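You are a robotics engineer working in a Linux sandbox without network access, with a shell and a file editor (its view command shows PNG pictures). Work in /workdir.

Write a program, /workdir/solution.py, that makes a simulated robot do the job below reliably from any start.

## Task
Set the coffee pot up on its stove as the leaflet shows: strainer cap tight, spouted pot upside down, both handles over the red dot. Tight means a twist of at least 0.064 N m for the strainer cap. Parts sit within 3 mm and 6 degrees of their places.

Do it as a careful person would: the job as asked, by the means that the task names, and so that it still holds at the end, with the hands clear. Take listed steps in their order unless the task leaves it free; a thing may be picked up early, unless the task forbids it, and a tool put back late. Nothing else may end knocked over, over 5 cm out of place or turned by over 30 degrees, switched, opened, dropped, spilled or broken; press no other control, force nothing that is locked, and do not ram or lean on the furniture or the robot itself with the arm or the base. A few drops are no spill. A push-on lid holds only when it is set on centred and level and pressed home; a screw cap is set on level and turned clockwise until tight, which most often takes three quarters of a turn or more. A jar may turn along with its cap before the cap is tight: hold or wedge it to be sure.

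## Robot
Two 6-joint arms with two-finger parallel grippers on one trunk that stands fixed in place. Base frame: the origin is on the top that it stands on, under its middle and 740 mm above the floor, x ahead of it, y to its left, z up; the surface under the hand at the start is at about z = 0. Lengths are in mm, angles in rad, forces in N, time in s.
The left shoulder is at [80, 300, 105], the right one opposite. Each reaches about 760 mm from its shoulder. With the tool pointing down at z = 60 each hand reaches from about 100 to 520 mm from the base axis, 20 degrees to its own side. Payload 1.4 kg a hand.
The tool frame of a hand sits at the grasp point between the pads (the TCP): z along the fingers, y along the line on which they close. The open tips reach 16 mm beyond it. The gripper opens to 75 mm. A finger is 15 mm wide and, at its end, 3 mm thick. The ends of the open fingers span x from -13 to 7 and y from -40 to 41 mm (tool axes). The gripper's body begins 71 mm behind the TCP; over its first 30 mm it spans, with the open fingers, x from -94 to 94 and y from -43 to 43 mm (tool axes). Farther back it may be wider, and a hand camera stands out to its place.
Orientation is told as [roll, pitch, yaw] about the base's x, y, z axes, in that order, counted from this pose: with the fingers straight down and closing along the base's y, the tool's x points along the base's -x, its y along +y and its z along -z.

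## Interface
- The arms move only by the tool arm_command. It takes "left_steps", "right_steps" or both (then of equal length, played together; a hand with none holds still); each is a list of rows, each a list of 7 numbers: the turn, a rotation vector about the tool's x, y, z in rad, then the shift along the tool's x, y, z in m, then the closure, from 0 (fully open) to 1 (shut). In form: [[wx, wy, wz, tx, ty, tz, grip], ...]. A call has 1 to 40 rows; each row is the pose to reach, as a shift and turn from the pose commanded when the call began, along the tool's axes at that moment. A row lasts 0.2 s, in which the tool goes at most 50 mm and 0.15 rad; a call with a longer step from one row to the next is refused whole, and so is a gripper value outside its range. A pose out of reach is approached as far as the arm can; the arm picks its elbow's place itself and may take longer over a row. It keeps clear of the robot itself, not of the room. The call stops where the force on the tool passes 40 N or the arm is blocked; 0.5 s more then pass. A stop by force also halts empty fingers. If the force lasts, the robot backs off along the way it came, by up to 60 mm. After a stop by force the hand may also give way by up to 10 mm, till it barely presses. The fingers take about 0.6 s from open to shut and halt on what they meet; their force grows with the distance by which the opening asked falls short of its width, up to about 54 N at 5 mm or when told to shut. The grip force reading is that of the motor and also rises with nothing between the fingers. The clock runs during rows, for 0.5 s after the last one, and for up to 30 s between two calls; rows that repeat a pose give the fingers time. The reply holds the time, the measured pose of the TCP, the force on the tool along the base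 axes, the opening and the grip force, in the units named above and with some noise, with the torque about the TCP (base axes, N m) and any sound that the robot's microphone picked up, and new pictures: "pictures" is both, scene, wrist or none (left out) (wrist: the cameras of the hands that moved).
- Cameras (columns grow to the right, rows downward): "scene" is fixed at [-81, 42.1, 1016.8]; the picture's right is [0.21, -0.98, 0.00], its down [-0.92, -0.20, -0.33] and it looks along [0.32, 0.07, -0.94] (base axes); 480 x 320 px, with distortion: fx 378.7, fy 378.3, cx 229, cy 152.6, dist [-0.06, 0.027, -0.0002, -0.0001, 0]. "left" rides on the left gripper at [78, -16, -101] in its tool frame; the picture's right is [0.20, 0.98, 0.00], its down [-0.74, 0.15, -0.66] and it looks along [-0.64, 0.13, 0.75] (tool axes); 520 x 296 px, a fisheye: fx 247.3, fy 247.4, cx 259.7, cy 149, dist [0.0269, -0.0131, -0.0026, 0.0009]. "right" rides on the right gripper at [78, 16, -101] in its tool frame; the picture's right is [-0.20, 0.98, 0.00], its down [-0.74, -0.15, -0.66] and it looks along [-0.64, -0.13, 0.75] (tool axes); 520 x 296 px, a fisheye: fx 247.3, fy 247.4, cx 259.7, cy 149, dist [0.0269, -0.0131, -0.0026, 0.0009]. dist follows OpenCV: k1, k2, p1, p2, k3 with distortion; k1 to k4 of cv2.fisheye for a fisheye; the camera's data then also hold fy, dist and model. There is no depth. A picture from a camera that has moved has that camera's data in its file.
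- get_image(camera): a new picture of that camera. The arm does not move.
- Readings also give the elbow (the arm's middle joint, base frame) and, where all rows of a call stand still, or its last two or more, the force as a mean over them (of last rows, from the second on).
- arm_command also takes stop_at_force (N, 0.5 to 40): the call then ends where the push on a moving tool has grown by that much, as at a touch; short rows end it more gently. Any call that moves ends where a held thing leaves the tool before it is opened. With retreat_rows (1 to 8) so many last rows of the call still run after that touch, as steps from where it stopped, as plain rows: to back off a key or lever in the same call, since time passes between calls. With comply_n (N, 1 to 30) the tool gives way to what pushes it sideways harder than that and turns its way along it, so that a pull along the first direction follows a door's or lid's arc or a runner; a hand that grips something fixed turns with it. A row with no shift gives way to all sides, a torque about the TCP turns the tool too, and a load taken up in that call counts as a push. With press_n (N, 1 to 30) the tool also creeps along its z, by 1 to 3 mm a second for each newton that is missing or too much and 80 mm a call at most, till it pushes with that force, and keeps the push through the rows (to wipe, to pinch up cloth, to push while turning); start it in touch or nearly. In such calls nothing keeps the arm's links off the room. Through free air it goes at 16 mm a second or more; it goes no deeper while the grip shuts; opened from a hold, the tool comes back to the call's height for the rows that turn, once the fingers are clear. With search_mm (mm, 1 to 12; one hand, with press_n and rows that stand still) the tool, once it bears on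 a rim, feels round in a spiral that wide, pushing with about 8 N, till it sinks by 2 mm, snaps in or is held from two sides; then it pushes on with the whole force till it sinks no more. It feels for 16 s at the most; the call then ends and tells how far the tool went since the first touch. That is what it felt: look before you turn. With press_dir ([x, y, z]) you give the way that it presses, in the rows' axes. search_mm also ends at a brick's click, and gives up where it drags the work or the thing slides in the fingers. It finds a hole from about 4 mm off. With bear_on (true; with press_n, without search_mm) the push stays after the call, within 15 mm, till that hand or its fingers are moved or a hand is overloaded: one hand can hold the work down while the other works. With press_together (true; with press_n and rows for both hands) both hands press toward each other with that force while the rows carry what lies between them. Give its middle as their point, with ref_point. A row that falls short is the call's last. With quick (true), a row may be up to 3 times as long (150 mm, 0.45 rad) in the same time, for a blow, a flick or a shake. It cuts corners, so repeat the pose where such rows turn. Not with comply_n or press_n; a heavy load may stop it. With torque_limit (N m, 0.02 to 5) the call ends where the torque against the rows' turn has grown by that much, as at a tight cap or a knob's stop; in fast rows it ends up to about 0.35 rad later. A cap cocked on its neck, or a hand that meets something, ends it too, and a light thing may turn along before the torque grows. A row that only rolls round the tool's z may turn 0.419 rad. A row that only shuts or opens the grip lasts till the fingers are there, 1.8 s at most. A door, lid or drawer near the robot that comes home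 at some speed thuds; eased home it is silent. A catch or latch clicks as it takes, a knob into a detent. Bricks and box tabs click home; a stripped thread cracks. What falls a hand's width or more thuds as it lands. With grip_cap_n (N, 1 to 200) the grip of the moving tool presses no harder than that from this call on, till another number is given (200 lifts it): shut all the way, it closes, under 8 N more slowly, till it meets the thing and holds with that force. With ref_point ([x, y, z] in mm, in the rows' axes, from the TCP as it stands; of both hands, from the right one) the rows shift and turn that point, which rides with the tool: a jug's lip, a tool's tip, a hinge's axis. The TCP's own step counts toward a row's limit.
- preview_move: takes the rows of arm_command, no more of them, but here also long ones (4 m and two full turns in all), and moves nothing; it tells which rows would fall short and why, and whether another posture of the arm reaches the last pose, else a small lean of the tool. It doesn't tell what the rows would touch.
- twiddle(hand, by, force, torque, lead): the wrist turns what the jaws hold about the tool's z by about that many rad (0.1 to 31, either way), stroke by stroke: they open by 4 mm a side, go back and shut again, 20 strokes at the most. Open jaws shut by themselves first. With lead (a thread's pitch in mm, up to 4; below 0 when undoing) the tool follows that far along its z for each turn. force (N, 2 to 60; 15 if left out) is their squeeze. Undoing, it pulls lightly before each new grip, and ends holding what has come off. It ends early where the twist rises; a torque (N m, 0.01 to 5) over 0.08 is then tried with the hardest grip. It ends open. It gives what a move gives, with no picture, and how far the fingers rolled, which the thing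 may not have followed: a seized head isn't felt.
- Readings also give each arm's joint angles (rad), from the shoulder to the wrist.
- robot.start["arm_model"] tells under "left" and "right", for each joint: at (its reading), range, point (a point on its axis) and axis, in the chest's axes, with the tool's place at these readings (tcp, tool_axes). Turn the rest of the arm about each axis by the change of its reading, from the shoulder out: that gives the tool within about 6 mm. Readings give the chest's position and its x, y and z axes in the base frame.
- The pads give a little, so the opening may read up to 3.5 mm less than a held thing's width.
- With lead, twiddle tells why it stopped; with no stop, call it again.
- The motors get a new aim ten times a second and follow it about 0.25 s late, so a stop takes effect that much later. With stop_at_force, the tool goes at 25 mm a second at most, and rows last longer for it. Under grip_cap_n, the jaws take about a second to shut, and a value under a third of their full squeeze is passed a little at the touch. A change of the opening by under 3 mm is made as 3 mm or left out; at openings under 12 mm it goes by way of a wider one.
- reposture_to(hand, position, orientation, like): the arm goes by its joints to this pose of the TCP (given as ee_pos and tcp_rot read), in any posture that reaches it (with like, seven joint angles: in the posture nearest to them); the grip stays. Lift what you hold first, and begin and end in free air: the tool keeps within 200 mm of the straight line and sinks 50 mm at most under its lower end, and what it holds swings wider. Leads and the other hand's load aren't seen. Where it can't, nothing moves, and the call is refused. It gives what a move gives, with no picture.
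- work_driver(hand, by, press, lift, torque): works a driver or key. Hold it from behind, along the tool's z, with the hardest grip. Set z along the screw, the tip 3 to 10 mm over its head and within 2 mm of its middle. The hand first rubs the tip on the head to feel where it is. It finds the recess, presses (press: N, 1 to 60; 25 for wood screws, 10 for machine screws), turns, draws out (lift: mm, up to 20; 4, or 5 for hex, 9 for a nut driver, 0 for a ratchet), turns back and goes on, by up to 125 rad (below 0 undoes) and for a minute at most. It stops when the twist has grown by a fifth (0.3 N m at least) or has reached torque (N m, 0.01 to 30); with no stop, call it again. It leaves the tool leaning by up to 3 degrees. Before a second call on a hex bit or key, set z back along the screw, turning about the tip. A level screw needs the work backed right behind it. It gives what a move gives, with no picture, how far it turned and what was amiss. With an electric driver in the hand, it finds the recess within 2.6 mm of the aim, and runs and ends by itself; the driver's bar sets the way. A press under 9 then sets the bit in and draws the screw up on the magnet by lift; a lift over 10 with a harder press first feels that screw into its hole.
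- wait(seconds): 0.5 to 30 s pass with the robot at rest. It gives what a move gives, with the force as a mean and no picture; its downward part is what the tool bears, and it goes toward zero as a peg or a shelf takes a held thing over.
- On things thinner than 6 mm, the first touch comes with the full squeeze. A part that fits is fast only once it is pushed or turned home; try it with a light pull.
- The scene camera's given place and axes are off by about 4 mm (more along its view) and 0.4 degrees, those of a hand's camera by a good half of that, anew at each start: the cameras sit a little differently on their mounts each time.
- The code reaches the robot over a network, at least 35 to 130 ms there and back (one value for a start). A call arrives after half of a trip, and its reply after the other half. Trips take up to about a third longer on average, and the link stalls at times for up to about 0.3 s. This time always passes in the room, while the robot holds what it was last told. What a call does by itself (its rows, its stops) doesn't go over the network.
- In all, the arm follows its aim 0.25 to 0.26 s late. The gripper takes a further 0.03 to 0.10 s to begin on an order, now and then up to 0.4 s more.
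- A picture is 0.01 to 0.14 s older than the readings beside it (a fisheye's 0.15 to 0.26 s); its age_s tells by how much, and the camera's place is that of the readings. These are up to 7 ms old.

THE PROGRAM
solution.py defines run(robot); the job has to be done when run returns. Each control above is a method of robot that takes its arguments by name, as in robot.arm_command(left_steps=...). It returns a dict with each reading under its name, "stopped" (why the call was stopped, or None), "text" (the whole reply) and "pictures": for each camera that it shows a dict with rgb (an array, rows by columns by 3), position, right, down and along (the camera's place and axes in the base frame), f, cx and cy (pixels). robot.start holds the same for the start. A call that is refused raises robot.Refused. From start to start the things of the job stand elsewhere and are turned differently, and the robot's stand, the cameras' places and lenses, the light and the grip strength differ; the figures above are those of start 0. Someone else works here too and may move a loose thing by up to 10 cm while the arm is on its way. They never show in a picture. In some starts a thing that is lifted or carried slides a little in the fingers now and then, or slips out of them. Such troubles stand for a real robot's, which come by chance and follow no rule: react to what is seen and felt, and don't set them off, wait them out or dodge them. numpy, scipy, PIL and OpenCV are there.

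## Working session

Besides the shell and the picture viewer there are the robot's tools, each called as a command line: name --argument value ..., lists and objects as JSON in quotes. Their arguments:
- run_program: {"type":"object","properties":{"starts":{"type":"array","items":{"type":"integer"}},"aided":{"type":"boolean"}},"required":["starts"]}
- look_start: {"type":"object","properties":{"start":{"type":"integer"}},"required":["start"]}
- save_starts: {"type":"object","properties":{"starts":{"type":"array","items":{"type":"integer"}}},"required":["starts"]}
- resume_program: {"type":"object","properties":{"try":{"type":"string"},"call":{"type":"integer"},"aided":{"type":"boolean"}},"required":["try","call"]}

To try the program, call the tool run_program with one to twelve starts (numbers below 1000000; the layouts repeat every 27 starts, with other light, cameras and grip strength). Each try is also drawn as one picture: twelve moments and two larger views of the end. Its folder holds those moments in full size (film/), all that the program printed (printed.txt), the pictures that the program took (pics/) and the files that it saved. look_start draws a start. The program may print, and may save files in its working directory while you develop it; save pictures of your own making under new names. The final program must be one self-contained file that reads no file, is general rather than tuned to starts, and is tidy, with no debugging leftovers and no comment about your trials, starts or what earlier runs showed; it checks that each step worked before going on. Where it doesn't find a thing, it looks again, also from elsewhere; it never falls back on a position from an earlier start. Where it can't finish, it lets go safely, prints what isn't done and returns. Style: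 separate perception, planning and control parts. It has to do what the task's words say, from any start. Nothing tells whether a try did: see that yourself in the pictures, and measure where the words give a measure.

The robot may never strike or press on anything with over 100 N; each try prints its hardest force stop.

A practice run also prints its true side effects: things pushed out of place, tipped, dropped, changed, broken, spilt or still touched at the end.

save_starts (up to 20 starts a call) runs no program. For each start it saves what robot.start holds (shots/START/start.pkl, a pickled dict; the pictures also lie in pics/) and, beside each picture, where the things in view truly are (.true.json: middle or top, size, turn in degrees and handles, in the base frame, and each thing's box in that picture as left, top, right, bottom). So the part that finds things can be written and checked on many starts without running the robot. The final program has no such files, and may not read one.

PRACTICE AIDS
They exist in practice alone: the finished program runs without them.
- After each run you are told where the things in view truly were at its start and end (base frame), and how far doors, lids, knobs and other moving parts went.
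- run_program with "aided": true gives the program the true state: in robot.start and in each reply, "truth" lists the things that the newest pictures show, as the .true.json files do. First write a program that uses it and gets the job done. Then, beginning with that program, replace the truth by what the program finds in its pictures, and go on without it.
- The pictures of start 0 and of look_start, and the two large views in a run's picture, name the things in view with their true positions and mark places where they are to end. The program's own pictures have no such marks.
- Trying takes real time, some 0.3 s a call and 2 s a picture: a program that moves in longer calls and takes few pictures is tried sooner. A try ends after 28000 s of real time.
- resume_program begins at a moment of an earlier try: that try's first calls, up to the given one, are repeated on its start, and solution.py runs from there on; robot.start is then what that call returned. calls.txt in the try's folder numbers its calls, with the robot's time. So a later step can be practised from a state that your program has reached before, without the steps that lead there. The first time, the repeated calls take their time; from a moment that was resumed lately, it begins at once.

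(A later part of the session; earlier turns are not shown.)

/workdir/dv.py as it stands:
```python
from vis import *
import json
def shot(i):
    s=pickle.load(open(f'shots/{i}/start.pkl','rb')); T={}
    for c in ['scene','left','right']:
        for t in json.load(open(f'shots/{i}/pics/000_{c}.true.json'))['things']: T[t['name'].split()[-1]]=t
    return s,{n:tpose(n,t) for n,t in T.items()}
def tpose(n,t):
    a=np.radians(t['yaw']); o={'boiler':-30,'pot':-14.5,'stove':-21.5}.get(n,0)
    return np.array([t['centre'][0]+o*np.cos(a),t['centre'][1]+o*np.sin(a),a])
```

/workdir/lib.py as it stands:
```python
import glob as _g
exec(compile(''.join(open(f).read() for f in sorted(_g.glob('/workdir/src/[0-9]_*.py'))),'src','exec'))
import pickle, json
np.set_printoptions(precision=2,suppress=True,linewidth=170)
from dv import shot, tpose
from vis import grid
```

```bash
cd /workdir && cat src/8_job.py
```

```text
# ======================================================================================
# The job: finding everything
# ======================================================================================

class Survey:
    """Finds the things and sees each from close by, which also shows the arms' errors."""

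    def __init__(self, crew):
        self.crew, self.eyes, self.world = crew, crew.eyes, crew.world
        self.mottle = {}
        self.calibrated = set()

    def scan_scene(self, pictures=None):
        pictures = pictures or self.crew.robot.get_image(camera="scene")["pictures"]
        picture = self.eyes.prepare("scene", pictures["scene"])
        if self.eyes.leaflet is None:
            self.eyes.find_leaflet(picture)
        self.eyes.scan(picture, 8)

    def searches(self):
        """Searches from one place after another, and pauses after each."""
        for swing in (0.5, 1.2):
            for hand in HANDS:
                self.crew.park(hand, swing)
            self.scan_scene()
            yield
            self.scan_scene()
            yield
        for hand in HANDS:
            for tool in lookouts(hand):
                self.crew.park(other_hand(hand))
                if self.crew.space(hand).clearance(tool) > 25:
                    self.crew.travel(hand, tool, 25, look=True)
                    self.crew.look(hand)
                    self.eyes.scan(self.crew.last_picture, 15)
                    yield

    def calibrate(self, hand):
        """Looks at the stove from several sides."""
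        if hand not in self.calibrated and "stove" in self.eyes.confirmed:
            self.calibrated.add(hand)
            for turn in (0, 1.2, -1.2):
                self.crew.view(hand, "stove", turn, 35)

    def confirm(self, name):
        """Sees a find from close by, or gives it up."""
        for hand, turn in itertools.product(self.crew.hands_by_distance(name), (0, 1.0)):
            self.calibrate(hand)
            if self.crew.view(hand, name, turn, 35 if name == "stove" else 25):
                self.eyes.confirmed.add(name)
                if name in CANS:
                    self.mottle[name] = self.eyes.unevenness(self.crew.last_picture, name)
                return
        self.eyes.forget(name)

    def tell_cans_apart(self):
        if all(self.world.parent[name] is None for name in CANS) and self.mottle["pot"] > self.mottle["boiler"]:
            places = [self.world.pose_of(name) for name in CANS]
            for name, place in zip(CANS, places[::-1]):
                self.world.put(name, None, place, on_table(3, 0.25))
            self.mottle = dict(zip(CANS, sorted(self.mottle.values(), reverse=True)))

    def complete(self):
        """Goes on until every thing is confirmed."""
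        searches = self.searches()
        while len(self.eyes.confirmed) < len(THINGS):
            if next(searches, True):
                missing = ", ".join(name for name in THINGS if name not in self.eyes.confirmed)
                raise Trouble(f"could not find the {missing}")
            finds = [name for name in self.world.things() if name not in self.eyes.confirmed]
            for name in sorted(finds, key=lambda name: (name != "stove", self.crew.hands_by_distance(name))):
                self.confirm(name)
        self.tell_cans_apart()
        for hand in HANDS:
            self.calibrate(hand)


# ======================================================================================
# The job: handling the parts
# ======================================================================================

IN_THE_FINGERS = spread_of(0.2, 0.2, 0.004, 0.003)
NUDGED = spread_of(0.5, 0.1, 0.008, 0.015)
RETRY_OFFSETS = [(0, 0), (0, 0), (1.3, 0), (-1.3, 0), (0, 1.3), (0, -1.3), (2.5, 0), (-2.5, 0)]


class Handling:
    """Picks parts up, and sets them on the stove or on the table."""

    def __init__(self, crew):
        self.crew, self.eyes, self.world = crew, crew.eyes, crew.world

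    def seat_of(self, name):
        """Where a part belongs: on the axis of what carries it, turned as the stove is."""
        part = PARTS[name]
        return upright(*carry(self.world.pose_of(part.base), (0, 0, part.seat)), yaw_of(self.world.pose_of("stove")))

    def miss_of(self, name):
        """The pose of a part's foot, seen from its seat."""
        return inverse(self.seat_of(name)) @ self.world.pose_of(name)

    def is_holding(self, hand):
        name = self.world.held_by(hand)
        return name is not None and self.crew.arms[hand].opening > PARTS[name].width - 5

    def check_hold(self, hand):
        if not self.is_holding(hand):
            raise Trouble(f"the {self.world.held_by(hand)} is no longer in the fingers")

    def expect(self, hand, name):
        """Looks for a part, which has to show itself or by what it carries."""
        if not self.crew.look(hand, name) & set(self.world.with_riders(name)):
            raise Missing(name)

    def nudge_stack(self):
        if self.world.parent.get("boiler") == "stove":
            self.world.loosen("boiler", NUDGED)

    def bring(self, name):
        """Takes a part to its seat, or to a spot from which it can be taken there."""
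        transfer, is_direct = TransferPlanner(self.eyes, name).plan(self.seat_of(name))
        self.crew.park(other_hand(transfer.hand))
        is_on_seat = self.world.parent[name] is not None and norm(self.miss_of(name)[:3, 3]) < 4
        self.reach_for(name, transfer.hand, transfer.hold)
        self.grip(name, transfer.hand)
        turn = level(inverse(self.seat_of(name)) @ transfer.goal)
        turn[:3, 3] = 0
        if is_on_seat and is_direct:
            self.align(name, transfer.hand, turn, 0.5)
            self.leave_on_stove(name, transfer.hand)
            return
        self.lift(name, transfer.hand)
        checkpoint(self, name + " held", transfer=transfer, turn=turn)
        if is_direct:
            self.put_on(name, transfer.hand, turn)
        else:
            self.put_down(name, transfer.hand, transfer.goal)

    # --- picking up

    def reach_for(self, name, hand, hold):
        """Brings the open fingers round a part, looking on the way."""
        arm, planned = self.crew.arms[hand], self.world.pose_of(name)

        def grasp():
            return level(self.world.pose_of(name)) @ hold

        def check():
            self.expect(hand, name)
            change = inverse(planned) @ self.world.pose_of(name)
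            if norm(change[:3, 3]) > 15 or abs(yaw_of(change)) > 0.3:
                raise Trouble(f"the {name} has been moved")

        top = max(carry(self.world.pose_of(rider), (0, 0, THINGS[rider].height))[2]
                  for rider in self.world.with_riders(name))
        just_above = top - planned[2, 3] - PARTS[name].tip_height + 14
        self.crew.travel(hand, backed_off(grasp(), TransferPlanner.HOVER), look=True)
        check()
        arm.go(backed_off(grasp(), just_above), CARRYING, look=True)
        check()
        arm.go(grasp(), look=True)
        check()
        self.home_in(hand, grasp, name)

    def home_in(self, hand, target, name):
        arm = self.crew.arms[hand]
        for tolerance in (1.3, 1.5, 1.8, 2.2):
            if norm(arm.tool[:3, 3] - target()[:3, 3]) > tolerance:
                arm.go(target(), look=True)
                self.crew.look(hand, name)

    def grip(self, name, hand):
        arm, width = self.crew.arms[hand], PARTS[name].width
        self.world.hand_over(name, hand)
        arm.set_opening(width + 6, 2)
        arm.set_opening(width - 10, 4, pictures="wrist")
        self.world.loosen(name, spread_of(1.2, 0.4, 0.015, 0.03))
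        if abs(arm.opening - width) > 4.5:
            raise Trouble(f"the fingers did not close on the {name}")
        self.crew.look(hand, name)

    def lift(self, name, hand):
        arm = self.crew.arms[hand]
        height = self.miss_of(name)[2, 3]
        is_on_stove = norm(self.miss_of(name)[:2, 3]) < 30
        arm.go(raised(arm.tool, PARTS[name].entry + 10 - height if is_on_stove else TransferPlanner.LIFT), look=True)
        self.check_hold(hand)
        self.world.loosen(name, 2 * IN_THE_FINGERS)
        self.crew.look(hand, name)

    # --- putting on the stove

    def tool_for(self, name, turn, height):
        """The pose of the tool that holds a part over its seat."""
        return raised(self.seat_of(name), height) @ turn @ inverse(self.world.value[name])

    def look_at_work(self, name, hand):
        self.check_hold(hand)
        return self.crew.look(hand, name, PARTS[name].base)

    def put_on(self, name, hand, turn):
        part = PARTS[name]
        self.crew.travel(hand, self.tool_for(name, turn, part.entry + 14), look=True)
        self.world.loosen(name, 2 * IN_THE_FINGERS)
        seen = self.look_at_work(name, hand)
        if name not in seen:
            raise Trouble(f"the {name} cannot be made out in the fingers")
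        if part.base not in seen:
            raise Trouble(f"the {part.base} is not where it was")
        self.crew.travel(hand, self.tool_for(name, turn, part.entry + 8), 5, look=True)
        self.look_at_work(name, hand)
        for offset in RETRY_OFFSETS:
            aim = turn @ pose((*offset, 0))
            self.align(name, hand, aim, part.entry + 3)
            if self.lower(name, hand, aim):
                self.leave_on_stove(name, hand)
                return
        raise Trouble(f"the {name} does not go onto its seat")

    def align(self, name, hand, aim, height):
        """Holds a part at a height over its seat, and corrects until it is centred."""
        for attempt in range(7):
            self.crew.arms[hand].go(self.tool_for(name, aim, height), is_free=height > PARTS[name].entry, look=True)
            self.look_at_work(name, hand)
            miss = inverse(aim) @ self.miss_of(name)
            if norm(miss[:2, 3]) < 0.5 + 0.1 * attempt and abs(yaw_of(miss)) < 0.015 and miss[2, 3] < height + 2.5:
                return

    def lower(self, name, hand, aim):
        """Lowers a part onto its seat in steps. Tells whether it got there."""
        entry = PARTS[name].entry
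        for height in np.linspace(entry - 5, -1.5, int(entry / 14) + 1 + (entry > 8)):
            self.crew.arms[hand].go(self.tool_for(name, aim, height), is_free=False, look=True)
            self.world.loosen(name, IN_THE_FINGERS)
            self.nudge_stack()
            self.look_at_work(name, hand)
            if self.miss_of(name)[2, 3] > max(height, 0) + 4:
                return False
        return self.miss_of(name)[2, 3] < PARTS[name].guided

    def leave_on_stove(self, name, hand):
        self.world.hand_over(name, PARTS[name].base)
        self.nudge_stack()
        self.let_go(name, hand)
        self.world.loosen(name, spread_of(0.7, 1.2, 0.012, 0.02))
        self.expect(hand, name)

    # --- putting down

    def put_down(self, name, hand, place):
        arm = self.crew.arms[hand]
        self.crew.travel(hand, raised(place, TransferPlanner.LIFT) @ inverse(self.world.value[name]), look=True)
        self.check_hold(hand)
        self.world.loosen(name, 2 * IN_THE_FINGERS)
        self.crew.look(hand, name)
        for height in (6, -2):
            arm.go(raised(place, height) @ inverse(self.world.value[name]), is_free=height > 0)
        self.drop_from_mind(name, 3)
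        self.let_go(name, hand)
        self.expect(hand, name)

    def drop_from_mind(self, name, doubt):
        """Takes a part to stand on the table, under where it was last."""
        place = self.world.pose_of(name)
        self.world.put(name, None, upright(*place[:2, 3], 0, yaw_of(place)), on_table(doubt, 0.03 * doubt))

    def let_go(self, name, hand):
        """Opens the fingers and rises clear of the part."""
        arm = self.crew.arms[hand]
        arm.set_opening(PARTS[name].width + 6, 4)
        arm.set_opening(FULL_OPENING, 2)
        self.rise(hand)

    def rise(self, hand):
        """Goes straight up, as far as the arm can, until the fingers are over all that is near them."""
        arm, space = self.crew.arms[hand], self.crew.space(hand)
        tops = [solid.outline()[:, 2].max() for name in self.world.things() if name not in self.world.with_riders(hand)
                for solid in self.eyes.solids_of(name) if norm(solid.frame[:2, 3] - arm.tool[:2, 3]) < 70]
        heights = np.linspace(max(max(tops, default=0) + 12 - space.lowest_point(arm.tool), 5), 0, 8)
        height = next((height for height in heights if space.joints(raised(arm.tool, height)) is not None), 0)
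        arm.go(raised(arm.tool, height), look=True)


# ======================================================================================
# The job: screwing the cap down
# ======================================================================================

PRESS = 27.0
TIGHT = 0.09


class Screwing:
    """Turns the cap in strokes. Pressing down keeps basket and boiler from turning along."""

    def __init__(self, handling):
        self.handling, self.crew, self.world = handling, handling.crew, handling.world
        self.twists = []
        self.turned = 0.0
        self.is_tight = False

    def hold(self, stroke, yaw):
        return pose(self.world.pose_of("cap")[:3, 3]) @ hold_on("cap", yaw, stroke.lean)

    def tighten(self):
        cap = self.world.pose_of("cap")
        stroke = plan_stroke(self.crew.eyes, min(HANDS, key=lambda hand: norm(self.world.pose_of(hand)[:3, 3] - cap[:3, 3])))
        hand, arm = stroke.hand, self.crew.arms[stroke.hand]
        self.crew.park(other_hand(hand))
        self.crew.travel(hand, raised(self.hold(stroke, stroke.yaws[0]), 25), look=True)
        self.crew.look(hand, "cap")
        arm.go(self.hold(stroke, stroke.yaws[0]), look=True)
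        while True:
            self.grip(stroke)
            self.turn(stroke)
            arm.relax()
            arm.set_opening(FULL_OPENING, 4)
            self.world.loosen("cap", spread_of(0.1, 0.4, 0.002, 0))
            self.world.loosen("boiler", spread_of(0.8, 0.1, 0.004, 0.05))
            if self.is_tight or self.turned > 1.8 * THREAD_LENGTH / THREAD_PITCH * 2 * pi:
                break
            arm.follow([self.hold(stroke, yaw) for yaw in stroke.yaws[::-1]], CARRYING, look=True)
        self.handling.rise(hand)
        self.handling.expect(hand, "cap")
        if not self.is_tight:
            raise Trouble("the cap does not come tight")

    def grip(self, stroke):
        arm, width = self.crew.arms[stroke.hand], PARTS["cap"].width
        self.handling.expect(stroke.hand, "cap")
        self.handling.home_in(stroke.hand, partial(self.hold, stroke, stroke.yaws[0]), "cap")
        arm.set_opening(width + 6, 2)
        arm.set_opening(width - 10, 4)
        if abs(arm.opening - width) > 4.5:
            raise Trouble("the fingers did not close on the cap")

    def turn(self, stroke):
        """One stroke, in short steps, until the twist has stood well over that of the free thread twice."""
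        arm, axis = self.crew.arms[stroke.hand], pose(self.world.pose_of("cap")[:3, 3])
        gripped, step, angle = inverse(axis) @ arm.tool, 0.3, 0.0
        while angle + step < stroke.yaws[0] - stroke.yaws[-1] + 0.01 and not self.is_tight:
            tools = [axis @ upright(z=-THREAD_PITCH * a / (2 * pi), yaw=-a) @ gripped
                     for a in np.linspace(angle, angle + step, 6)]
            self.twists.append(arm.press_along(tools, PRESS))
            angle += step
            rises = np.array(self.twists[-2:]) - np.median(self.twists)
            self.is_tight = len(self.twists) > 4 and rises.min() > TIGHT
            step = 0.1 if rises[-1] > TIGHT else 0.3
        self.turned += angle
        sunk = self.world.value["cap"]
        sunk[2, 3] = max(sunk[2, 3] - THREAD_PITCH * angle / (2 * pi), PARTS["cap"].seat - THREAD_LENGTH)


# ======================================================================================
# The job: its steps
# ======================================================================================

ATTEMPTS = 7


class Job:
    def __init__(self, robot):
        self.crew = Crew(robot)
        self.world, self.eyes = self.crew.world, self.crew.eyes
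        self.survey, self.handling = Survey(self.crew), Handling(self.crew)
        self.screwing = Screwing(self.handling)
        self.done = []

    def seat_height(self, name):
        return PARTS[name].seat - THREAD_LENGTH * (name == "cap" and self.screwing.is_tight)

    def is_in_place(self, name, tolerance):
        """Whether a part sits on its seat, within a share of what the task allows."""
        if self.world.parent.get(name) != PARTS[name].base:
            return False
        miss = self.handling.miss_of(name)
        height = miss[2, 3] + PARTS[name].seat - self.seat_height(name)
        is_turned_right = not THINGS[name].has_yaw or abs(yaw_of(miss)) < tolerance * radians(6)
        return (is_turned_right and norm(miss[:2, 3]) < 3 * max(tolerance, 0.8 * (name != "boiler"))
                and height < 2.3 and tilt_of(miss) < radians(3.5))

    def settle(self):
        """Takes in that the parts that were found in place rest on their seats."""
        for name in PARTS:
            if self.is_in_place(name, 1.0) and (name != "cap" or self.screwing.is_tight):
                self.world.rest(name, self.seat_height(name), PARTS[name].play)

    def place(self, name):
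        for tolerance in (0.5, 0.5, 0.7, 0.85):
            if self.is_in_place(name, tolerance):
                return
            self.handling.bring(name)
        if not self.is_in_place(name, 0.95):
            raise Trouble(f"the {name} does not sit in its place")

    def tighten_cap(self):
        if not self.screwing.is_tight:
            self.place("cap")
            self.screwing.tighten()
        if not self.is_in_place("cap", 1.0):
            raise Trouble("the cap is tight but not down on its seat")

    def straighten(self, name):
        """Looks at a can's handle from two sides, and puts the can right if it is off."""
        hand = min(HANDS, key=lambda hand: norm(self.world.pose_of(hand)[:3, 3] - self.world.pose_of(name)[:3, 3]))
        if not any([self.crew.view(hand, name, turn) for turn in (0.8, -0.8)]):
            raise Missing(name)
        self.place(name)

    def steps(self):
        return {"the burner in its ring": partial(self.place, "burner"),
                "the boiler on the posts": partial(self.place, "boiler"),
                "the basket in the boiler": partial(self.place, "basket"),
                "the cap tight": self.tighten_cap,
                "the boiler's handle over the dot": partial(self.straighten, "boiler"),
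                "the pot on top": partial(self.place, "pot"),
                "the pot's handle over the dot": partial(self.straighten, "pot")}

    def free_hands(self):
        """Puts down what a hand holds, and brings both hands up from the things."""
        for hand, arm in self.crew.arms.items():
            name = self.world.held_by(hand)
            if name and self.handling.is_holding(hand):
                self.handling.rise(hand)
                self.handling.put_down(name, hand, spot_for_held(self.eyes, hand))
            elif name:
                self.handling.drop_from_mind(name, 40)
                self.eyes.confirmed.discard(name)
            if arm.closure > 0:
                arm.relax()
                arm.set_opening(FULL_OPENING, 4)
            if self.crew.space(hand).clearance(arm.tool) < ROUTE_MARGIN + 3:
                self.handling.rise(hand)

    def attempt(self, step):
        """Does a step; after a setback, frees the hands, finds what is lost and does it again."""
        for attempts_left in reversed(range(ATTEMPTS)):
            try:
                self.free_hands()
                self.survey.complete()
                step()
                self.settle()
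                return
            except Trouble as trouble:
                print("Setback:", trouble)
                if isinstance(trouble, Missing):
                    self.doubt(trouble.name)
                if not attempts_left:
                    raise

    def doubt(self, name):
        if self.world.parent[name] not in HANDS:
            self.eyes.confirmed.discard(name)

    def run(self):
        self.survey.scan_scene(self.crew.robot.start["pictures"])
        try:
            for words, step in self.steps().items():
                checkpoint(self, words)
                self.attempt(step)
                self.done.append(words)
        except Trouble:
            print("Not done:", "; ".join(words for words in self.steps() if words not in self.done))
        try:
            self.free_hands()
            for hand in HANDS:
                self.crew.park(hand)
        except Trouble as trouble:
            print("The hands may not be clear:", trouble)


def run(robot):
    Job(robot).run()
```

```bash
cd /workdir && cat dev_tail.py lg.py sm.py pl.sh; cat v/ba.txt | tail -40
```

```text
# ---------------------------------------------------------------- development harness
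import pickle as _pk, traceback as _tb, copy as _cp, sys as _sys
np.set_printoptions(precision=2, suppress=True, linewidth=200)
import io as _io
_OUT = _io.StringIO(); _print = print
def print(*a, **k): _print(*a, **k, file=_OUT)
_LOG = []; _S = {'n': 0, 'truth': {}}
def _truth(t):
    n = t['name'].split()[-1]; a = np.radians(t['yaw']); o = {'boiler': -30, 'pot': -14.5, 'stove': -21.5}.get(n, 0)
    return n, np.array([t['centre'][0] + o * cos(a), t['centre'][1] + o * sin(a), t['foot_top_z'][0], t['yaw'], t['tilt']])
def _where():
    f = _sys._getframe(2); out = []
    while f:
        if isinstance(f.f_locals.get('self'), (Job, Survey, Handling, Screwing)) and f.f_code.co_name[0] != '_': out.append(f.f_code.co_name)
        f = f.f_back
    return '<'.join(out[:3])
class _Robot:
    def __init__(s, r): s.r = r; s.start = r.start; s.Refused = r.Refused
    def __getattr__(s, name):
        def call(**k):
            try: o = getattr(s.r, name)(**k)
            except s.Refused as x: print('#%d REFUSED' % _S['n'], name, x); raise
            _S['n'] += 1
            e = {'n': _S['n'], 'call': name, 'args': k, 'where': _where(), 'reply': {a: b for a, b in o.items() if a not in ('pictures', 'arm_model')}}
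            if o.get('pictures'):
                e['pics'] = {c: {**p, 'rgb': cv2.imencode('.png', np.asarray(p['rgb']))[1].tobytes()} for c, p in o['pictures'].items()}
            if 'job' in _S: e['cmd'] = {h: a.commanded for h, a in _S['job'].crew.arms.items()}
            _LOG.append(e)
            if o.get('truth'): _S['truth'] = dict(_truth(t) for t in o['truth'] if 'foot_top_z' in t)
            txt = o.get('text', '')
            snd = [l for l in txt.splitlines() if 'sound' in l.lower() or 'heard' in l.lower()]
            if o.get('stopped') or snd: print('#%d' % _S['n'], 'STOP/SOUND', o.get('stopped'), snd, e['where'])
            return o
        return call
_SKIP = ('robot', 'eyes', 'world', 'lag', 'reply', 'crew', 'arms', 'survey', 'handling', 'screwing', 'last_picture')
def _objects(job):
    o = {'job': job, 'world': job.world, 'eyes': job.eyes, 'survey': job.survey, 'handling': job.handling, 'screwing': job.screwing, 'crew': job.crew}
    for h, a in job.crew.arms.items(): o[h] = a; o[h + ' lag'] = a.lag
    return o
def checkpoint(_, label, **more):
    more = {k: (tuple(v) if isinstance(v, tuple) else v) for k, v in more.items()}
    print('#%d checkpoint' % _S['n'], label, *(['%s lean %.2f merit %.0f' % (more['transfer'][1], to_polar('left', more['transfer'][2])[4], more['transfer'][0])] if 'transfer' in more else []))
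    _LOG.append({'n': _S['n'], 'call': 'checkpoint', 'label': label, 'more': more,
                 'state': _cp.deepcopy({n: {k: v for k, v in o.__dict__.items() if k not in _SKIP} for n, o in _objects(_S['job']).items()})})
def restore(job, path, n):
    e = [e for e in _pk.load(open(path, 'rb')) if e['call'] == 'checkpoint' and e['n'] == n][-1]; _S['n'] = n
    for name, o in _objects(job).items(): o.__dict__.update(e['state'][name])
    for a in job.crew.arms.values(): a.reply = {}
    return e
_fit0, _look0, _init0, _follow0, _press0 = Eyes.fit, Crew.look, Job.__init__, Arm.follow, Arm.press_along
def _fit(s, name, *a, **k):
    f = _fit0(s, name, *a, **k)
    if f: _S.setdefault('fits', []).append('%s %.2f/%d/%.0f' % (name[:3], f.support, f.count, f.surprise))
    return f
def _look(s, hand, *first):
    _S['fits'] = []; w = s.world
    before = _cp.deepcopy(w.__dict__)
    r = _look0(s, hand, *first)
    _LOG.append({'n': _S['n'], 'call': 'look', 'hand': hand, 'first': first, 'before': before, 'after': _cp.deepcopy({k_: v for k_, v in w.__dict__.items() if k_ != 'covariance'}), 'opening': dict(s.eyes.opening), 'leaflet': s.eyes.leaflet, 'seen': r, 'confirmed': set(s.eyes.confirmed)})
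    extra = ''; T = _S['truth']
    for name in first[:1]:
        if name in PARTS and PARTS[name].base in w.things() and w.parent[name] is not None:
            m = _S['job'].handling.miss_of(name)
            if norm(m[:2, 3]) < 25:
                extra = ' MISS %s y%.1f t%.1f' % (m[:3, 3].round(1), np.degrees(yaw_of(m)) * THINGS[name].has_yaw, np.degrees(tilt_of(m))); b = PARTS[name].base
                if name in T and b in T and 'stove' in T:
                    extra += ' true %s y%.0f t%.0f' % ((rot_z(-radians(T['stove'][3])) @ (T[name][:3] - T[b][:3]) - (0, 0, PARTS[name].seat)).round(1), wrap(radians(T[name][3] - T['stove'][3])) * 57.3 * THINGS[name].has_yaw, T[name][4])
    print('#%d %s %s %s |' % (_S['n'], _where().replace('expect<', '').split('<')[0], hand[0], ','.join(first)), ' '.join(_S['fits']), ('NOT SEEN %s' % (set(first) - r)) if set(first) - r else '', extra)
    return r
def _init(s, robot): _init0(s, robot); _S['job'] = s
def _follow(s, tools, *a, **k):
    q = s.world.joints_at(s.hand, tools[-1]); r = _follow0(s, tools, *a, **k)
    if _VERBOSE: print('#%d   move %s' % (_S['n'], s.hand[0]), 'to', tools[-1][:3, 3].round(0), 'err', (s.tool[:3, 3] - tools[-1][:3, 3]).round(1), 'dq', ((s.joints - q) * 1000).round(0), 'w%.1f' % s.opening)
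    return r
def _press(s, tools, push):
    r = _press0(s, tools, push); J = jacobian(s.hand, s.joints); J[:3] /= 1000
    W = np.linalg.solve(J.T, JOINT_STIFFNESS * (s.joints - joints_for(s.hand, s.commanded) - s.lag.expected(0)))
    print('#%d   press twist %.2f lag-twist %.2f F' % (_S['n'], r, W[5]), s.reply[s.hand + '_wrist_force'], 'err', (s.tool[:3, 3] - tools[-1][:3, 3]).round(1))
    return r
Eyes.fit, Crew.look, Job.__init__, Arm.follow, Arm.press_along = _fit, _look, _init, _follow, _press
_tinit = Trouble.__init__
def _trouble(s, *a):
    Exception.__init__(s, *a); print('#%d TROUBLE' % _S['n'], a, '<'.join(f.name for f in _tb.extract_stack()[::-1][1:7]))
Trouble.__init__ = _trouble
_VERBOSE = False
_run0 = run
def run(robot):
    try: (globals().get('experiment') or _run0)(_Robot(robot))
    except Exception: print(_tb.format_exc())
    finally:
        _pk.dump(_LOG, open('log.pkl', 'wb'))
        print('END', _S['job'].done[-1:] if 'job' in _S else ''); open('log.txt', 'w').write(_OUT.getvalue())
        _print('END', _S['job'].done[-1:] if 'job' in _S else '', _OUT.getvalue().count('TROUBLE'), 'troubles', 'CRASH' * ('Traceback' in _OUT.getvalue()))
from lib import *
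import glob,sys
def folder(run):
    a=str(run).split('_'); return glob.glob('/workdir/runs/%03d_start%s'%(int(a[0]),a[1] if len(a)>1 else '*'))[0]
def load(run):
    d=folder(run); L=pickle.load(open(d+'/log.pkl','rb'))
    for e in L:
        for c,p in e.get('pics',{}).items(): p['rgb']=cv2.imdecode(np.frombuffer(p['rgb'],np.uint8),1)
    return L
def calls(L): return {e['n']:e for e in L if 'reply' in e}
def looks(L): return {e['n']:e for e in L if e['call']=='look'}
def truth(e):
    out={}
    for t in e['reply'].get('truth') or []:
        n=t['name'].split()[-1]; out[n]=np.r_[tpose(n,t)[:2],t['foot_top_z'],t['yaw'],t['tilt']]
    return out
def rebuild(L,n,which='after'):
    k=looks(L)[n]; w=World(); w.__dict__.update({a:(dict(b) if isinstance(b,dict) else b.copy()) for a,b in k['before'].items()})
    if which=='after': w.__dict__.update({a:dict(b) for a,b in k['after'].items()})
    e=Eyes(w); e.opening=dict(k['opening']); e.leaflet=k['leaflet']; h=k['hand']
    return w,e,h,e.prepare(h,calls(L)[n]['pics'][h])
def draw(L,n,scale=1,over=True):
    c=calls(L)[n]; im=cv2.resize(list(c['pics'].values())[0]['rgb'][...,::-1],None,fx=scale,fy=scale,interpolation=cv2.INTER_CUBIC).copy()
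    if n in looks(L) and over:
        w,e,h,p=rebuild(L,n)
        for name in w.things():
            g=w.relative(name,(h,'camera'))[0]; o=e.outline_of(name,p,g)
            for u in p.pixels(carry(g,o.points)): cv2.circle(im,tuple(int(x) for x in ((u+.5)*scale-.5)*8),8 if scale>1 else 5,(0,255,0),-1,cv2.LINE_AA,3)
    cv2.putText(im,str(n),(40,20),0,.6,(255,0,255),2); return im
if __name__=='__main__':
    L=load(sys.argv[1]); ns=[int(x) for x in sys.argv[2].split(',')]; sc=float(sys.argv[3]) if len(sys.argv)>3 else 1
    for n in ns: print(n,{k:v.round(0).tolist() for k,v in truth(calls(L)[n]).items() if k!='leaflet'} if len(sys.argv)>4 else '')
    cv2.imwrite('v/a.png',grid([draw(L,n,sc) for n in ns],3 if sc<=1 else 2))
# summary of runs: python3 sm.py first [last]
import sys,glob,re,os
a=int(sys.argv[1]); b=int(sys.argv[2]) if len(sys.argv)>2 else 9999
for d in sorted(glob.glob('/workdir/runs/*_start*'),key=lambda d:int(d.split('/')[-1].split('_')[0])):
    n=int(d.split('/')[-1].split('_')[0])
    if not a<=n<=b: continue
    t=open(d+('/log.txt' if os.path.exists(d+'/log.txt') else '/printed.txt')).read().splitlines()
    print('==',d.split('/')[-1],'layout',int(d.split('start')[-1])%27,t[-1] if t else '')
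    last=None;k=0
    for l in t:
        if re.search('TROUBLE|STOP/SOUND|REFUSED|Traceback|Error|Not done|may not',l):
            key=re.sub(r'#\d+','',l)
            if key!=last and k<14: print('   ',l[:190]); k+=1
            last=key
    print('    ',' '.join(l.replace('checkpoint ','').replace(' held','').replace(' lean ',':').replace(' merit ','/') for l in t if ' held ' in l and 'checkpoint' in l))
#!/bin/bash
# pl.sh RUN_START from to : print log lines
r=${1%%_*}; s=${1##*_}; d=$(printf "/workdir/runs/%03d_start%s" $r $s); f=$d/log.txt; [ -f $f ] || f=$d/printed.txt
awk -v a=$2 -v b=$3 '{ if ($1 ~ /^#/) n=substr($1,2)+0; if (n>=a && n<=b && NF) print }' $f | sed 's/look_at_work/law/; s/  */ /g' | cut -c1-${4:-170}
('21_0', 'right', 'base') [-12.2   3.1   1.   -7.1  -5.9  -0. ]
('21_0', 'right', 'camera') [1.6 0.2 0.9 0.3 2.7 0.9]
('21_0', 'right', 'offset') [ -0.  -17.7  14.6 -58.    7.3 -56.2]
('21_0', 'right', 'gain') [ 0.8  0.5 -0.9 -2.8 -0.4 -0.9]
('21_0', 'right', 'sag') [ 0.   1.4 -1.   4.   0.3 -0.1]
('21_1', 'left', 'base') [ -7.    0.4   2.5   3.5 -15.6  -0.5]
('21_1', 'left', 'camera') [ 0.8 -2.6  0.2  2.7  3.6  3.4]
('21_1', 'left', 'offset') [  3.    8.6  -4.3 -40.7  -0.3 -30.8]
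('21_1', 'left', 'gain') [-0.2 -0.3 -0.2 -3.8 -3.   0.3]
('21_1', 'left', 'sag') [ 0.   0.4  1.3  5.   8.3 -0.3]
('21_1', 'right', 'base') [-23.6  -4.1  -2.2  -0.  -18.4  -0.4]
('21_1', 'right', 'camera') [ 0.3  0.8  2.3 -1.5  5.4  4.4]
('21_1', 'right', 'offset') [ -2.6   9.3  -3.7 -97.6 -20.5  -9.7]
('21_1', 'right', 'gain') [ 0.6 -0.2 -1.3 -0.9  0.4 -0.7]
('21_1', 'right', 'sag') [ 0.  -0.3  0.7 10.   0.1 -0.2]
('21_2', 'left', 'base') [ 29.4  -3.5  -6.4  -5.1 -14.5  -0.1]
('21_2', 'left', 'camera') [-0.3  0.6  0.1 -4.7  1.3  1.8]
('21_2', 'left', 'offset') [  0.9   2.1   1.7 120.2  11.3   0.4]
('21_2', 'left', 'gain') [-0.  -0.   0.8 -2.5 -0.6 -0.3]
('21_2', 'left', 'sag') [ 0.   1.1 -0.   8.7  8.1  0.1]
('21_2', 'right', 'base') [ 4.4  2.3 -0.9 -4.8 -7.2  0.8]
('21_2', 'right', 'camera') [ 0.7 -1.1 -0.8 -1.3  3.3  2.1]
('21_2', 'right', 'offset') [  5.3   1.9   6.9   4.9  -3.1 -39.7]
('21_2', 'right', 'gain') [-0.6 -0.  -0.  -0.   0.   0.5]
('21_2', 'right', 'sag') [ 0.   0.3  0.6 -0.8  1.9 -0. ]
('21_3', 'left', 'base') [-9.6  2.1 -2.6 -2.4 -6.  -1.2]
('21_3', 'left', 'camera') [-1.5  1.   0.3 -0.  -0.3  0. ]
('21_3', 'left', 'offset') [  7.3   0.3 -21.8 -28.1  21.   59.3]
('21_3', 'left', 'gain') [ 0.9 -0.5  1.9 -2.6 -0.4  1.3]
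('21_3', 'left', 'sag') [0.  1.1 1.6 2.7 1.1 0.4]
('21_3', 'right', 'base') [  1.5   0.6   0.8  -3.4 -23.7  -0.7]
('21_3', 'right', 'camera') [ 1.3  2.3 -0.4  0.6  1.7  0.2]
('21_3', 'right', 'offset') [ -4.4  19.2  15.7 -24.4 -21.1 -46.8]
('21_3', 'right', 'gain') [ 0.1  0.3 -0.7 -0.4 -0.2  0.1]
('21_3', 'right', 'sag') [ 0.  -0.3  0.4  9.   2.5  0. ]
held burner 162 [ 0.039 -0.006 -0.006] [0.291 0.285 0.185]
held boiler 59 [-0.004  0.004 -0.081] [0.155 0.204 0.166]
held basket 60 [-0.151  0.068 -0.037] [0.291 0.256 0.203]
held cap 40 [-0.105 -0.098 -0.112] [0.223 0.242 0.179]
held pot 38 [-0.111 -0.05  -0.157] [0.256 0.267 0.152]
```

```bash
cd /workdir && cat ba.py; grep -v "^('" v/ba.txt | head -60; cat e6.py; cat lib.py
```

```text
"""batch adjustment of arm model + edge geometry against truth. python3 ba.py run ..."""
from lg import *
import scipy.sparse as sp, scipy.sparse.linalg as spl, copy, os
def collect(run):
    L=load(run); C=calls(L); obs=[]
    for n,k in looks(L).items():
        if n not in C or 'pics' not in C[n]: continue
        T=truth(C[n]); w,e,h,p=rebuild(L,n); cam=(h,'camera'); things={}
        r=C[n]['reply']
        for name in w.things():
            if name not in T or T[name][5]>8: continue
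            est=w.pose_of(name)
            if norm(est[:2,3]-T[name][:2])>25 or abs(est[2,3]-T[name][2])>5: continue
            if w.parent[name] in HANDS and w.parent[name]!=h: continue
            g=w.relative(name,cam)[0]
            if norm(carry(g,[0,0,THINGS[name].height]))>290: continue
            f=e.fit(name,p,g,w.doubt(name,cam)+np.diag(spread_of(.7,.7,.004,.005)**2))
            if f is None or f.support<.65 or f.surprise>20: continue
            o=e.outline_of(name,p,f.pose)
            if len(o.rows)<8: continue
            px,nr,sl=o.trace(p,f.pose); m,ok=nearest_edges(*o.steps(p,px,nr,3))
            ok&=np.abs(m)<2.5
            if ok.sum()<8: continue
            eye=inverse(f.pose)[:3,3]; facing=(unit(eye-o.points)*unit(o.rows[:,3:6])).sum(1)
            things[name]=dict(rows=o.rows[ok],px=(px+m[:,None]*nr)[ok],nr=nr[ok],facing=facing[ok],parent=w.parent[name],est=est,local=w.value[name],fit=f.pose,T=T[name])
        pic=copy.copy(p); pic.balanced=pic.channels=pic.usable=None
        obs.append(dict(run=run,n=n,hand=h,q=w.joints[h],pic=pic,things=things,arm={kk:v for kk,v in w.value.items() if kk[0] in HANDS},T=T,where=C[n]['where'],F=r.get(h+'_wrist_force')))
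    return obs
KINDS=['base','camera','offset','gain','sag']
class BA:
    def __init__(s,obs,geom_prior=(.5,1.5,1.5,.0)):
        s.obs=obs; s.idx={}; s.val={}; s.prior={}; s.N=0; s.w=World()
        for o in obs:
            h=o['hand']
            for k in KINDS: s.add((o['run'],h,k),o['arm'][h,k].copy(),ARM_ERRORS[k],s.w.value[h,k].copy())
            s.add((o['run'],o['n'],'play'),np.zeros(6),ARM_ERRORS['play'],np.zeros(6))
        seg={}
        for o in obs:
            for name,t in o['things'].items():
                T=t['T']; held=t['parent'] in HANDS
                yaw=radians(T[4]) if THINGS[name].has_yaw else yaw_of(t['est'])
                H=(T[3]-T[2]); t['true']=np.array([T[0],T[1],(T[2]+T[3])/2,yaw]); 
                if held:
                    # new segment when in contact
                    contact='stove' in o['T'] and norm(T[:2]-o['T']['stove'][:2])<12 and T[2]<PARTS[name].seat+PARTS[name].entry+1 or T[2]<3
                    key=(o['run'],name,'held',o['n'] if contact else seg.setdefault((o['run'],name),o['n']))
                    if contact: seg.pop((o['run'],name),None)
                    s.add(key,t['local'].copy(),np.array([9,9,9,.1,.1,.1 if THINGS[name].has_yaw else .001]),t['local'].copy())
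                else:
                    key=(o['run'],name,tuple(T[[0,1,2,5]].round(0)),T[4] if THINGS[name].has_yaw else 0)
                    P=upright(T[0],T[1],T[2] if T[2]<1 or T[5]<1 else (T[2]+T[3]-THINGS[name].height)/2,yaw)
                    on=T[2]<1
                    s.add(key,P,np.array([.35,.35,.03 if on else .25,*[.0005 if on else .003+.012*T[5]]*2,.005 if THINGS[name].has_yaw else .0001]),P.copy())
                t['key']=key
                # re-express the model points for round things: keep azimuth
                if not held and not THINGS[name].has_yaw:
                    R=rot_z(wrap(yaw_of(t['est'])-yaw_of(s.val[key])))
                    t['rows']=t['rows'].copy()
                    for c in (0,3,6): t['rows'][:,c:c+3]=t['rows'][:,c:c+3]@R.T
        for name,th in THINGS.items():
            for g,e in enumerate(th.edges): s.add((name,g),np.zeros(4),np.array(geom_prior)*(1,1,e.side in('all','close'),1)+1e-4,np.zeros(4))
    def add(s,key,v,sd,mean):
        if key not in s.idx: s.idx[key]=np.arange(s.N,s.N+len(sd)); s.N+=len(sd); s.val[key]=v; s.prior[key]=(mean,np.array(sd,float)+1e-6)
    def setup(s,o):
        w=s.w; h=o['hand']; w.joints[h]=o['q']; M={}
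        for k in KINDS: w.value[h,k]=s.val[o['run'],h,k]; M[h,k]=(o['run'],h,k)
        w.value[h,'play']=s.val[o['run'],o['n'],'play']; M[h,'play']=(o['run'],o['n'],'play')
        return M
    def step(s,tol,use_truth=True):
        H=np.zeros((s.N,s.N)); b=np.zeros(s.N); w=s.w; s.res=[]; s.tres=[]
        for key,(mean,sd) in s.prior.items():
            v=s.val[key]; d=to_twist(inverse(mean)@v) if v.ndim==2 else v-mean; i=s.idx[key]; H[i,i]+=1/sd**2; b[i]-=d/sd**2
        for o in s.obs:
            M=s.setup(o); h=o['hand']
            for name,t in o['things'].items():
                held=t['parent'] in HANDS; w.parent[name]=h if held else None; w.value[name]=s.val[t['key']]; MM={**M,name:t['key']}
                cols=np.concatenate([s.idx[k] for k in MM.values()]); sel=np.concatenate([np.arange(len(w.covariance))[w.slot[k]] for k in MM])
                g,S=w.relative(name,(h,'camera')); S=S[:,sel]
                rows=t['rows']; grp=rows[:,9].astype(int); G=np.array([s.val[name,k] for k in grp]).reshape(-1,4); out=unit(rows[:,3:6])
                P=rows[:,:3]+out*(G[:,0]+G[:,2]*t['facing'])[:,None]+np.outer(G[:,1],[0,0,1])
                pc=carry(g,P); px=o['pic'].pixels(pc); sl=np.stack([o['pic'].pixels(pc+.1*a)-px for a in g[:3,:3].T],-1)*10
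                sh=np.einsum('ni,nij->nj',t['nr'],sl); r=((t['px']-px)*t['nr']).sum(1)-G[:,3]
                ug=np.unique(grp); E=(grp[:,None]==ug).astype(float); so=(sh*out).sum(1)
                Jg=(E[:,:,None]*np.c_[so,sh[:,2],so*t['facing'],np.ones(len(r))][:,None]).reshape(len(r),-1)
                J=np.hstack([np.hstack([sh,np.cross(P,sh)])@S,Jg]); c=np.concatenate([cols]+[s.idx[name,k] for k in ug])
                W=1/(1+(r/tol)**2)/.5**2; B=np.hstack([.1*E,.07*t['nr']])
                A=np.c_[J,r]; AW=A.T*W; Nn=AW@A; X=AW@B; Nn-=X@np.linalg.solve((B.T*W)@B+np.eye(B.shape[1]),X.T)
                H[np.ix_(c,c)]+=Nn[:-1,:-1]; b[c]+=Nn[:-1,-1]; s.res.append((o,name,grp,r,t['facing']))
                if held:
                    mid=pose((0,0,THINGS[name].height/2)); P=w.pose_of(name)@mid; Sx=(P[:3,:3]@(adjoint(inverse(mid))@w.slopes_of(name))[:3])[:,sel]
                    d=t['true'][:3]-P[:3,3]; s.tres.append((o['run'],o['n'],name,d))
                    if use_truth: H[np.ix_(cols,cols)]+=Sx.T@Sx/.4**2; b[cols]+=Sx.T@d/.4**2
        d=np.sqrt(np.diag(H)); s.H=H; x=spl.spsolve(sp.csc_matrix(H/d/d[:,None]),b/d)/d
        for key,i in s.idx.items(): v=s.val[key]; s.val[key]=v@from_twist(x[i]) if v.ndim==2 else v+x[i]
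        r=np.concatenate([x[3] for x in s.res]); return np.median(np.abs(r))
    def report(s):
        for name,th in THINGS.items():
            for g,e in enumerate(th.edges):
                r=np.concatenate([[]]+[x[3][x[2]==g] for x in s.res if x[1]==name])
                if len(r):
                    rad=hypot(*(e.points[0]-e.points.mean(0))[:2]); v=s.val[name,g]
                    print('%-7s %2d %-5s n%5d mad %.2f  r %.2f z %.2f drift %.2f px %.2f'%(name,g,e.side,len(r),np.median(abs(r)),rad+v[0],e.points[0,2]+v[1],e.drift+v[2],v[3]),v)
        pl=np.array([v for k,v in s.val.items() if k[-1]=='play']); print('play sd mrad',pl.std(0)*1000)
        for k,v in s.val.items():
            if k[-1] in KINDS: print(k,(to_twist(inverse(s.prior[k][0])@v)*[1,1,1,1e3,1e3,1e3] if v.ndim==2 else v*1000).round(1))
        for name in PARTS:
            d=np.array([t[3] for t in s.tres if t[2]==name])
            if len(d): print('held',name,len(d),d.mean(0),d.std(0))
def get(runs,fresh=False):
    out=[]
    for r in runs:
        f='v/obs%s.pkl'%r
        if fresh or not os.path.exists(f): pickle.dump(collect(r),open(f,'wb'))
        out+=pickle.load(open(f,'rb'))
    return out
if __name__=='__main__':
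    B=BA(get([a for a in sys.argv[1:] if a!='f'],'f' in sys.argv))
    for tol in (30,10,3,1,.5,.4,.4): print(B.step(tol).round(3),end=' ')
    print(); B.report()
3.313 0.22 0.194 0.192 0.184 0.177 0.174 
stove    0 far   n 3936 mad 0.19  r 69.69 z 13.54 drift -0.00 px -0.00 [ 0.336 -0.46  -0.    -0.   ]
stove    1 far   n 2195 mad 0.12  r 47.31 z 14.12 drift 0.00 px -0.00 [ 0.258  0.123  0.    -0.   ]
stove    2 far   n 3890 mad 0.17  r 69.44 z 14.06 drift 0.00 px -0.00 [ 0.091  0.061  0.    -0.   ]
stove    3 far   n 4190 mad 0.13  r 46.51 z 14.24 drift 0.00 px -0.00 [-0.533  0.244  0.    -0.   ]
stove    4 near  n 1054 mad 0.17  r 69.00 z 1.86 drift -0.00 px 0.00 [-0.348  0.36  -0.     0.   ]
stove    5 near  n  221 mad 0.18  r 47.00 z 1.61 drift -0.00 px -0.00 [-0.05   0.112 -0.    -0.   ]
stove    6 near  n  452 mad 0.15  r 69.14 z 1.91 drift -0.00 px 0.00 [-0.207  0.414 -0.     0.   ]
stove    7 near  n  698 mad 0.32  r 45.98 z 0.66 drift 0.00 px 0.00 [-1.068 -0.838  0.     0.   ]
stove    8 far   n 4063 mad 0.13  r 27.21 z 21.30 drift -0.00 px 0.00 [-0.09  -0.102 -0.     0.   ]
stove    9 near  n 7563 mad 0.13  r 23.93 z 21.38 drift 0.00 px -0.00 [ 0.082 -0.019  0.    -0.   ]
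stove   10 all   n 2863 mad 0.10  r 7.06 z 15.11 drift -0.22 px 0.00 [ 0.061  0.611 -0.223  0.   ]
burner   0 all   n 6904 mad 0.17  r 11.05 z 24.70 drift 1.49 px 0.00 [0.045 0.404 1.492 0.   ]
burner   1 foot  n 3015 mad 0.22  r 21.76 z 0.36 drift 0.00 px -0.00 [-0.091 -0.235  0.    -0.   ]
boiler   0 all   n 8740 mad 0.19  r 27.90 z 59.87 drift 0.54 px -0.00 [-0.004  0.571  1.343 -0.   ]
boiler   1 rod   n 3118 mad 0.20  r 16.90 z 43.76 drift -0.00 px -0.00 [ 0.397 -0.244 -0.    -0.   ]
boiler   2 rod   n 3168 mad 0.21  r 16.90 z 43.62 drift -0.00 px -0.00 [ 0.395 -0.384 -0.    -0.   ]
basket   0 all   n 5085 mad 0.21  r 21.04 z 68.68 drift 1.32 px 0.00 [0.093 0.684 1.122 0.   ]
basket   1 near  n 5393 mad 0.20  r 28.10 z 52.62 drift -0.00 px 0.00 [-0.052  0.02  -0.     0.   ]
basket   2 near  n 3403 mad 0.48  r 24.49 z 58.56 drift 0.00 px 0.00 [0.041 0.064 0.    0.   ]
basket   3 foot  n  432 mad 0.19  r 25.06 z 0.51 drift 0.00 px 0.00 [-0.34   0.113  0.     0.   ]
cap      0 all   n12174 mad 0.23  r 25.12 z 13.23 drift 4.01 px 0.00 [-0.082  1.433  1.509  0.   ]
cap      1 foot  n 2324 mad 0.32  r 25.43 z 0.12 drift 0.00 px -0.00 [ 0.028  0.115  0.    -0.   ]
cap      2 close n 2046 mad 0.10  r 3.78 z 13.75 drift 1.93 px -0.00 [ 0.078  1.449  1.93  -0.   ]
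cap      3 close n 5306 mad 0.13  r 11.87 z 13.69 drift 1.82 px -0.00 [-0.027  1.395  1.821 -0.   ]
pot      0 all   n15787 mad 0.18  r 27.98 z 59.74 drift 3.35 px 0.00 [0.134 0.039 1.654 0.   ]
pot      1 foot  n  195 mad 0.22  r 27.68 z -1.63 drift 0.00 px -0.00 [-0.021 -0.628  0.    -0.   ]
pot      2 rod   n 2141 mad 0.09  r 16.69 z 15.48 drift 0.00 px 0.00 [ 0.194 -0.52   0.     0.   ]
pot      3 rod   n 2194 mad 0.13  r 16.73 z 15.18 drift 0.00 px 0.00 [ 0.226 -0.82   0.     0.   ]
play sd mrad [1.039 0.735 0.73  1.541 1.274 1.298]
held burner 162 [ 0.039 -0.006 -0.006] [0.291 0.285 0.185]
held boiler 59 [-0.004  0.004 -0.081] [0.155 0.204 0.166]
held basket 60 [-0.151  0.068 -0.037] [0.291 0.256 0.203]
held cap 40 [-0.105 -0.098 -0.112] [0.223 0.242 0.179]
held pot 38 [-0.111 -0.05  -0.157] [0.256 0.267 0.152]
def experiment(robot):
    def T(r): return {t['name']: (t['centre'], t['foot_top_z'], t['tilt']) for t in r.get('truth') or [] if 'boiler' in t['name']}
    def row(c, d=(0, 0, 0), n=1, **k):
        r = robot.arm_command(left_steps=[[0, 0, 0, *[x / 1000 * (i + 1) / n for x in d], c] for i in range(n)], **k); _print(c, T(r), r['left_gripper_width'], r['left_gripper_force'], r['left_ee_pos'], r['left_wrist_force'])
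    row(0.387, (DX, 0, 0), 3)
    row(0.387, (0, 0, 6), 3)
    row(0.387, (0, 0, -6), 3)
    for c in (0.33, 0.285, 0.24, 0.17): row(c)
DX = -6
import glob as _g
exec(compile(''.join(open(f).read() for f in sorted(_g.glob('/workdir/src/[0-9]_*.py'))),'src','exec'))
import pickle, json
np.set_printoptions(precision=2,suppress=True,linewidth=170)
from dv import shot, tpose
from vis import grid
```

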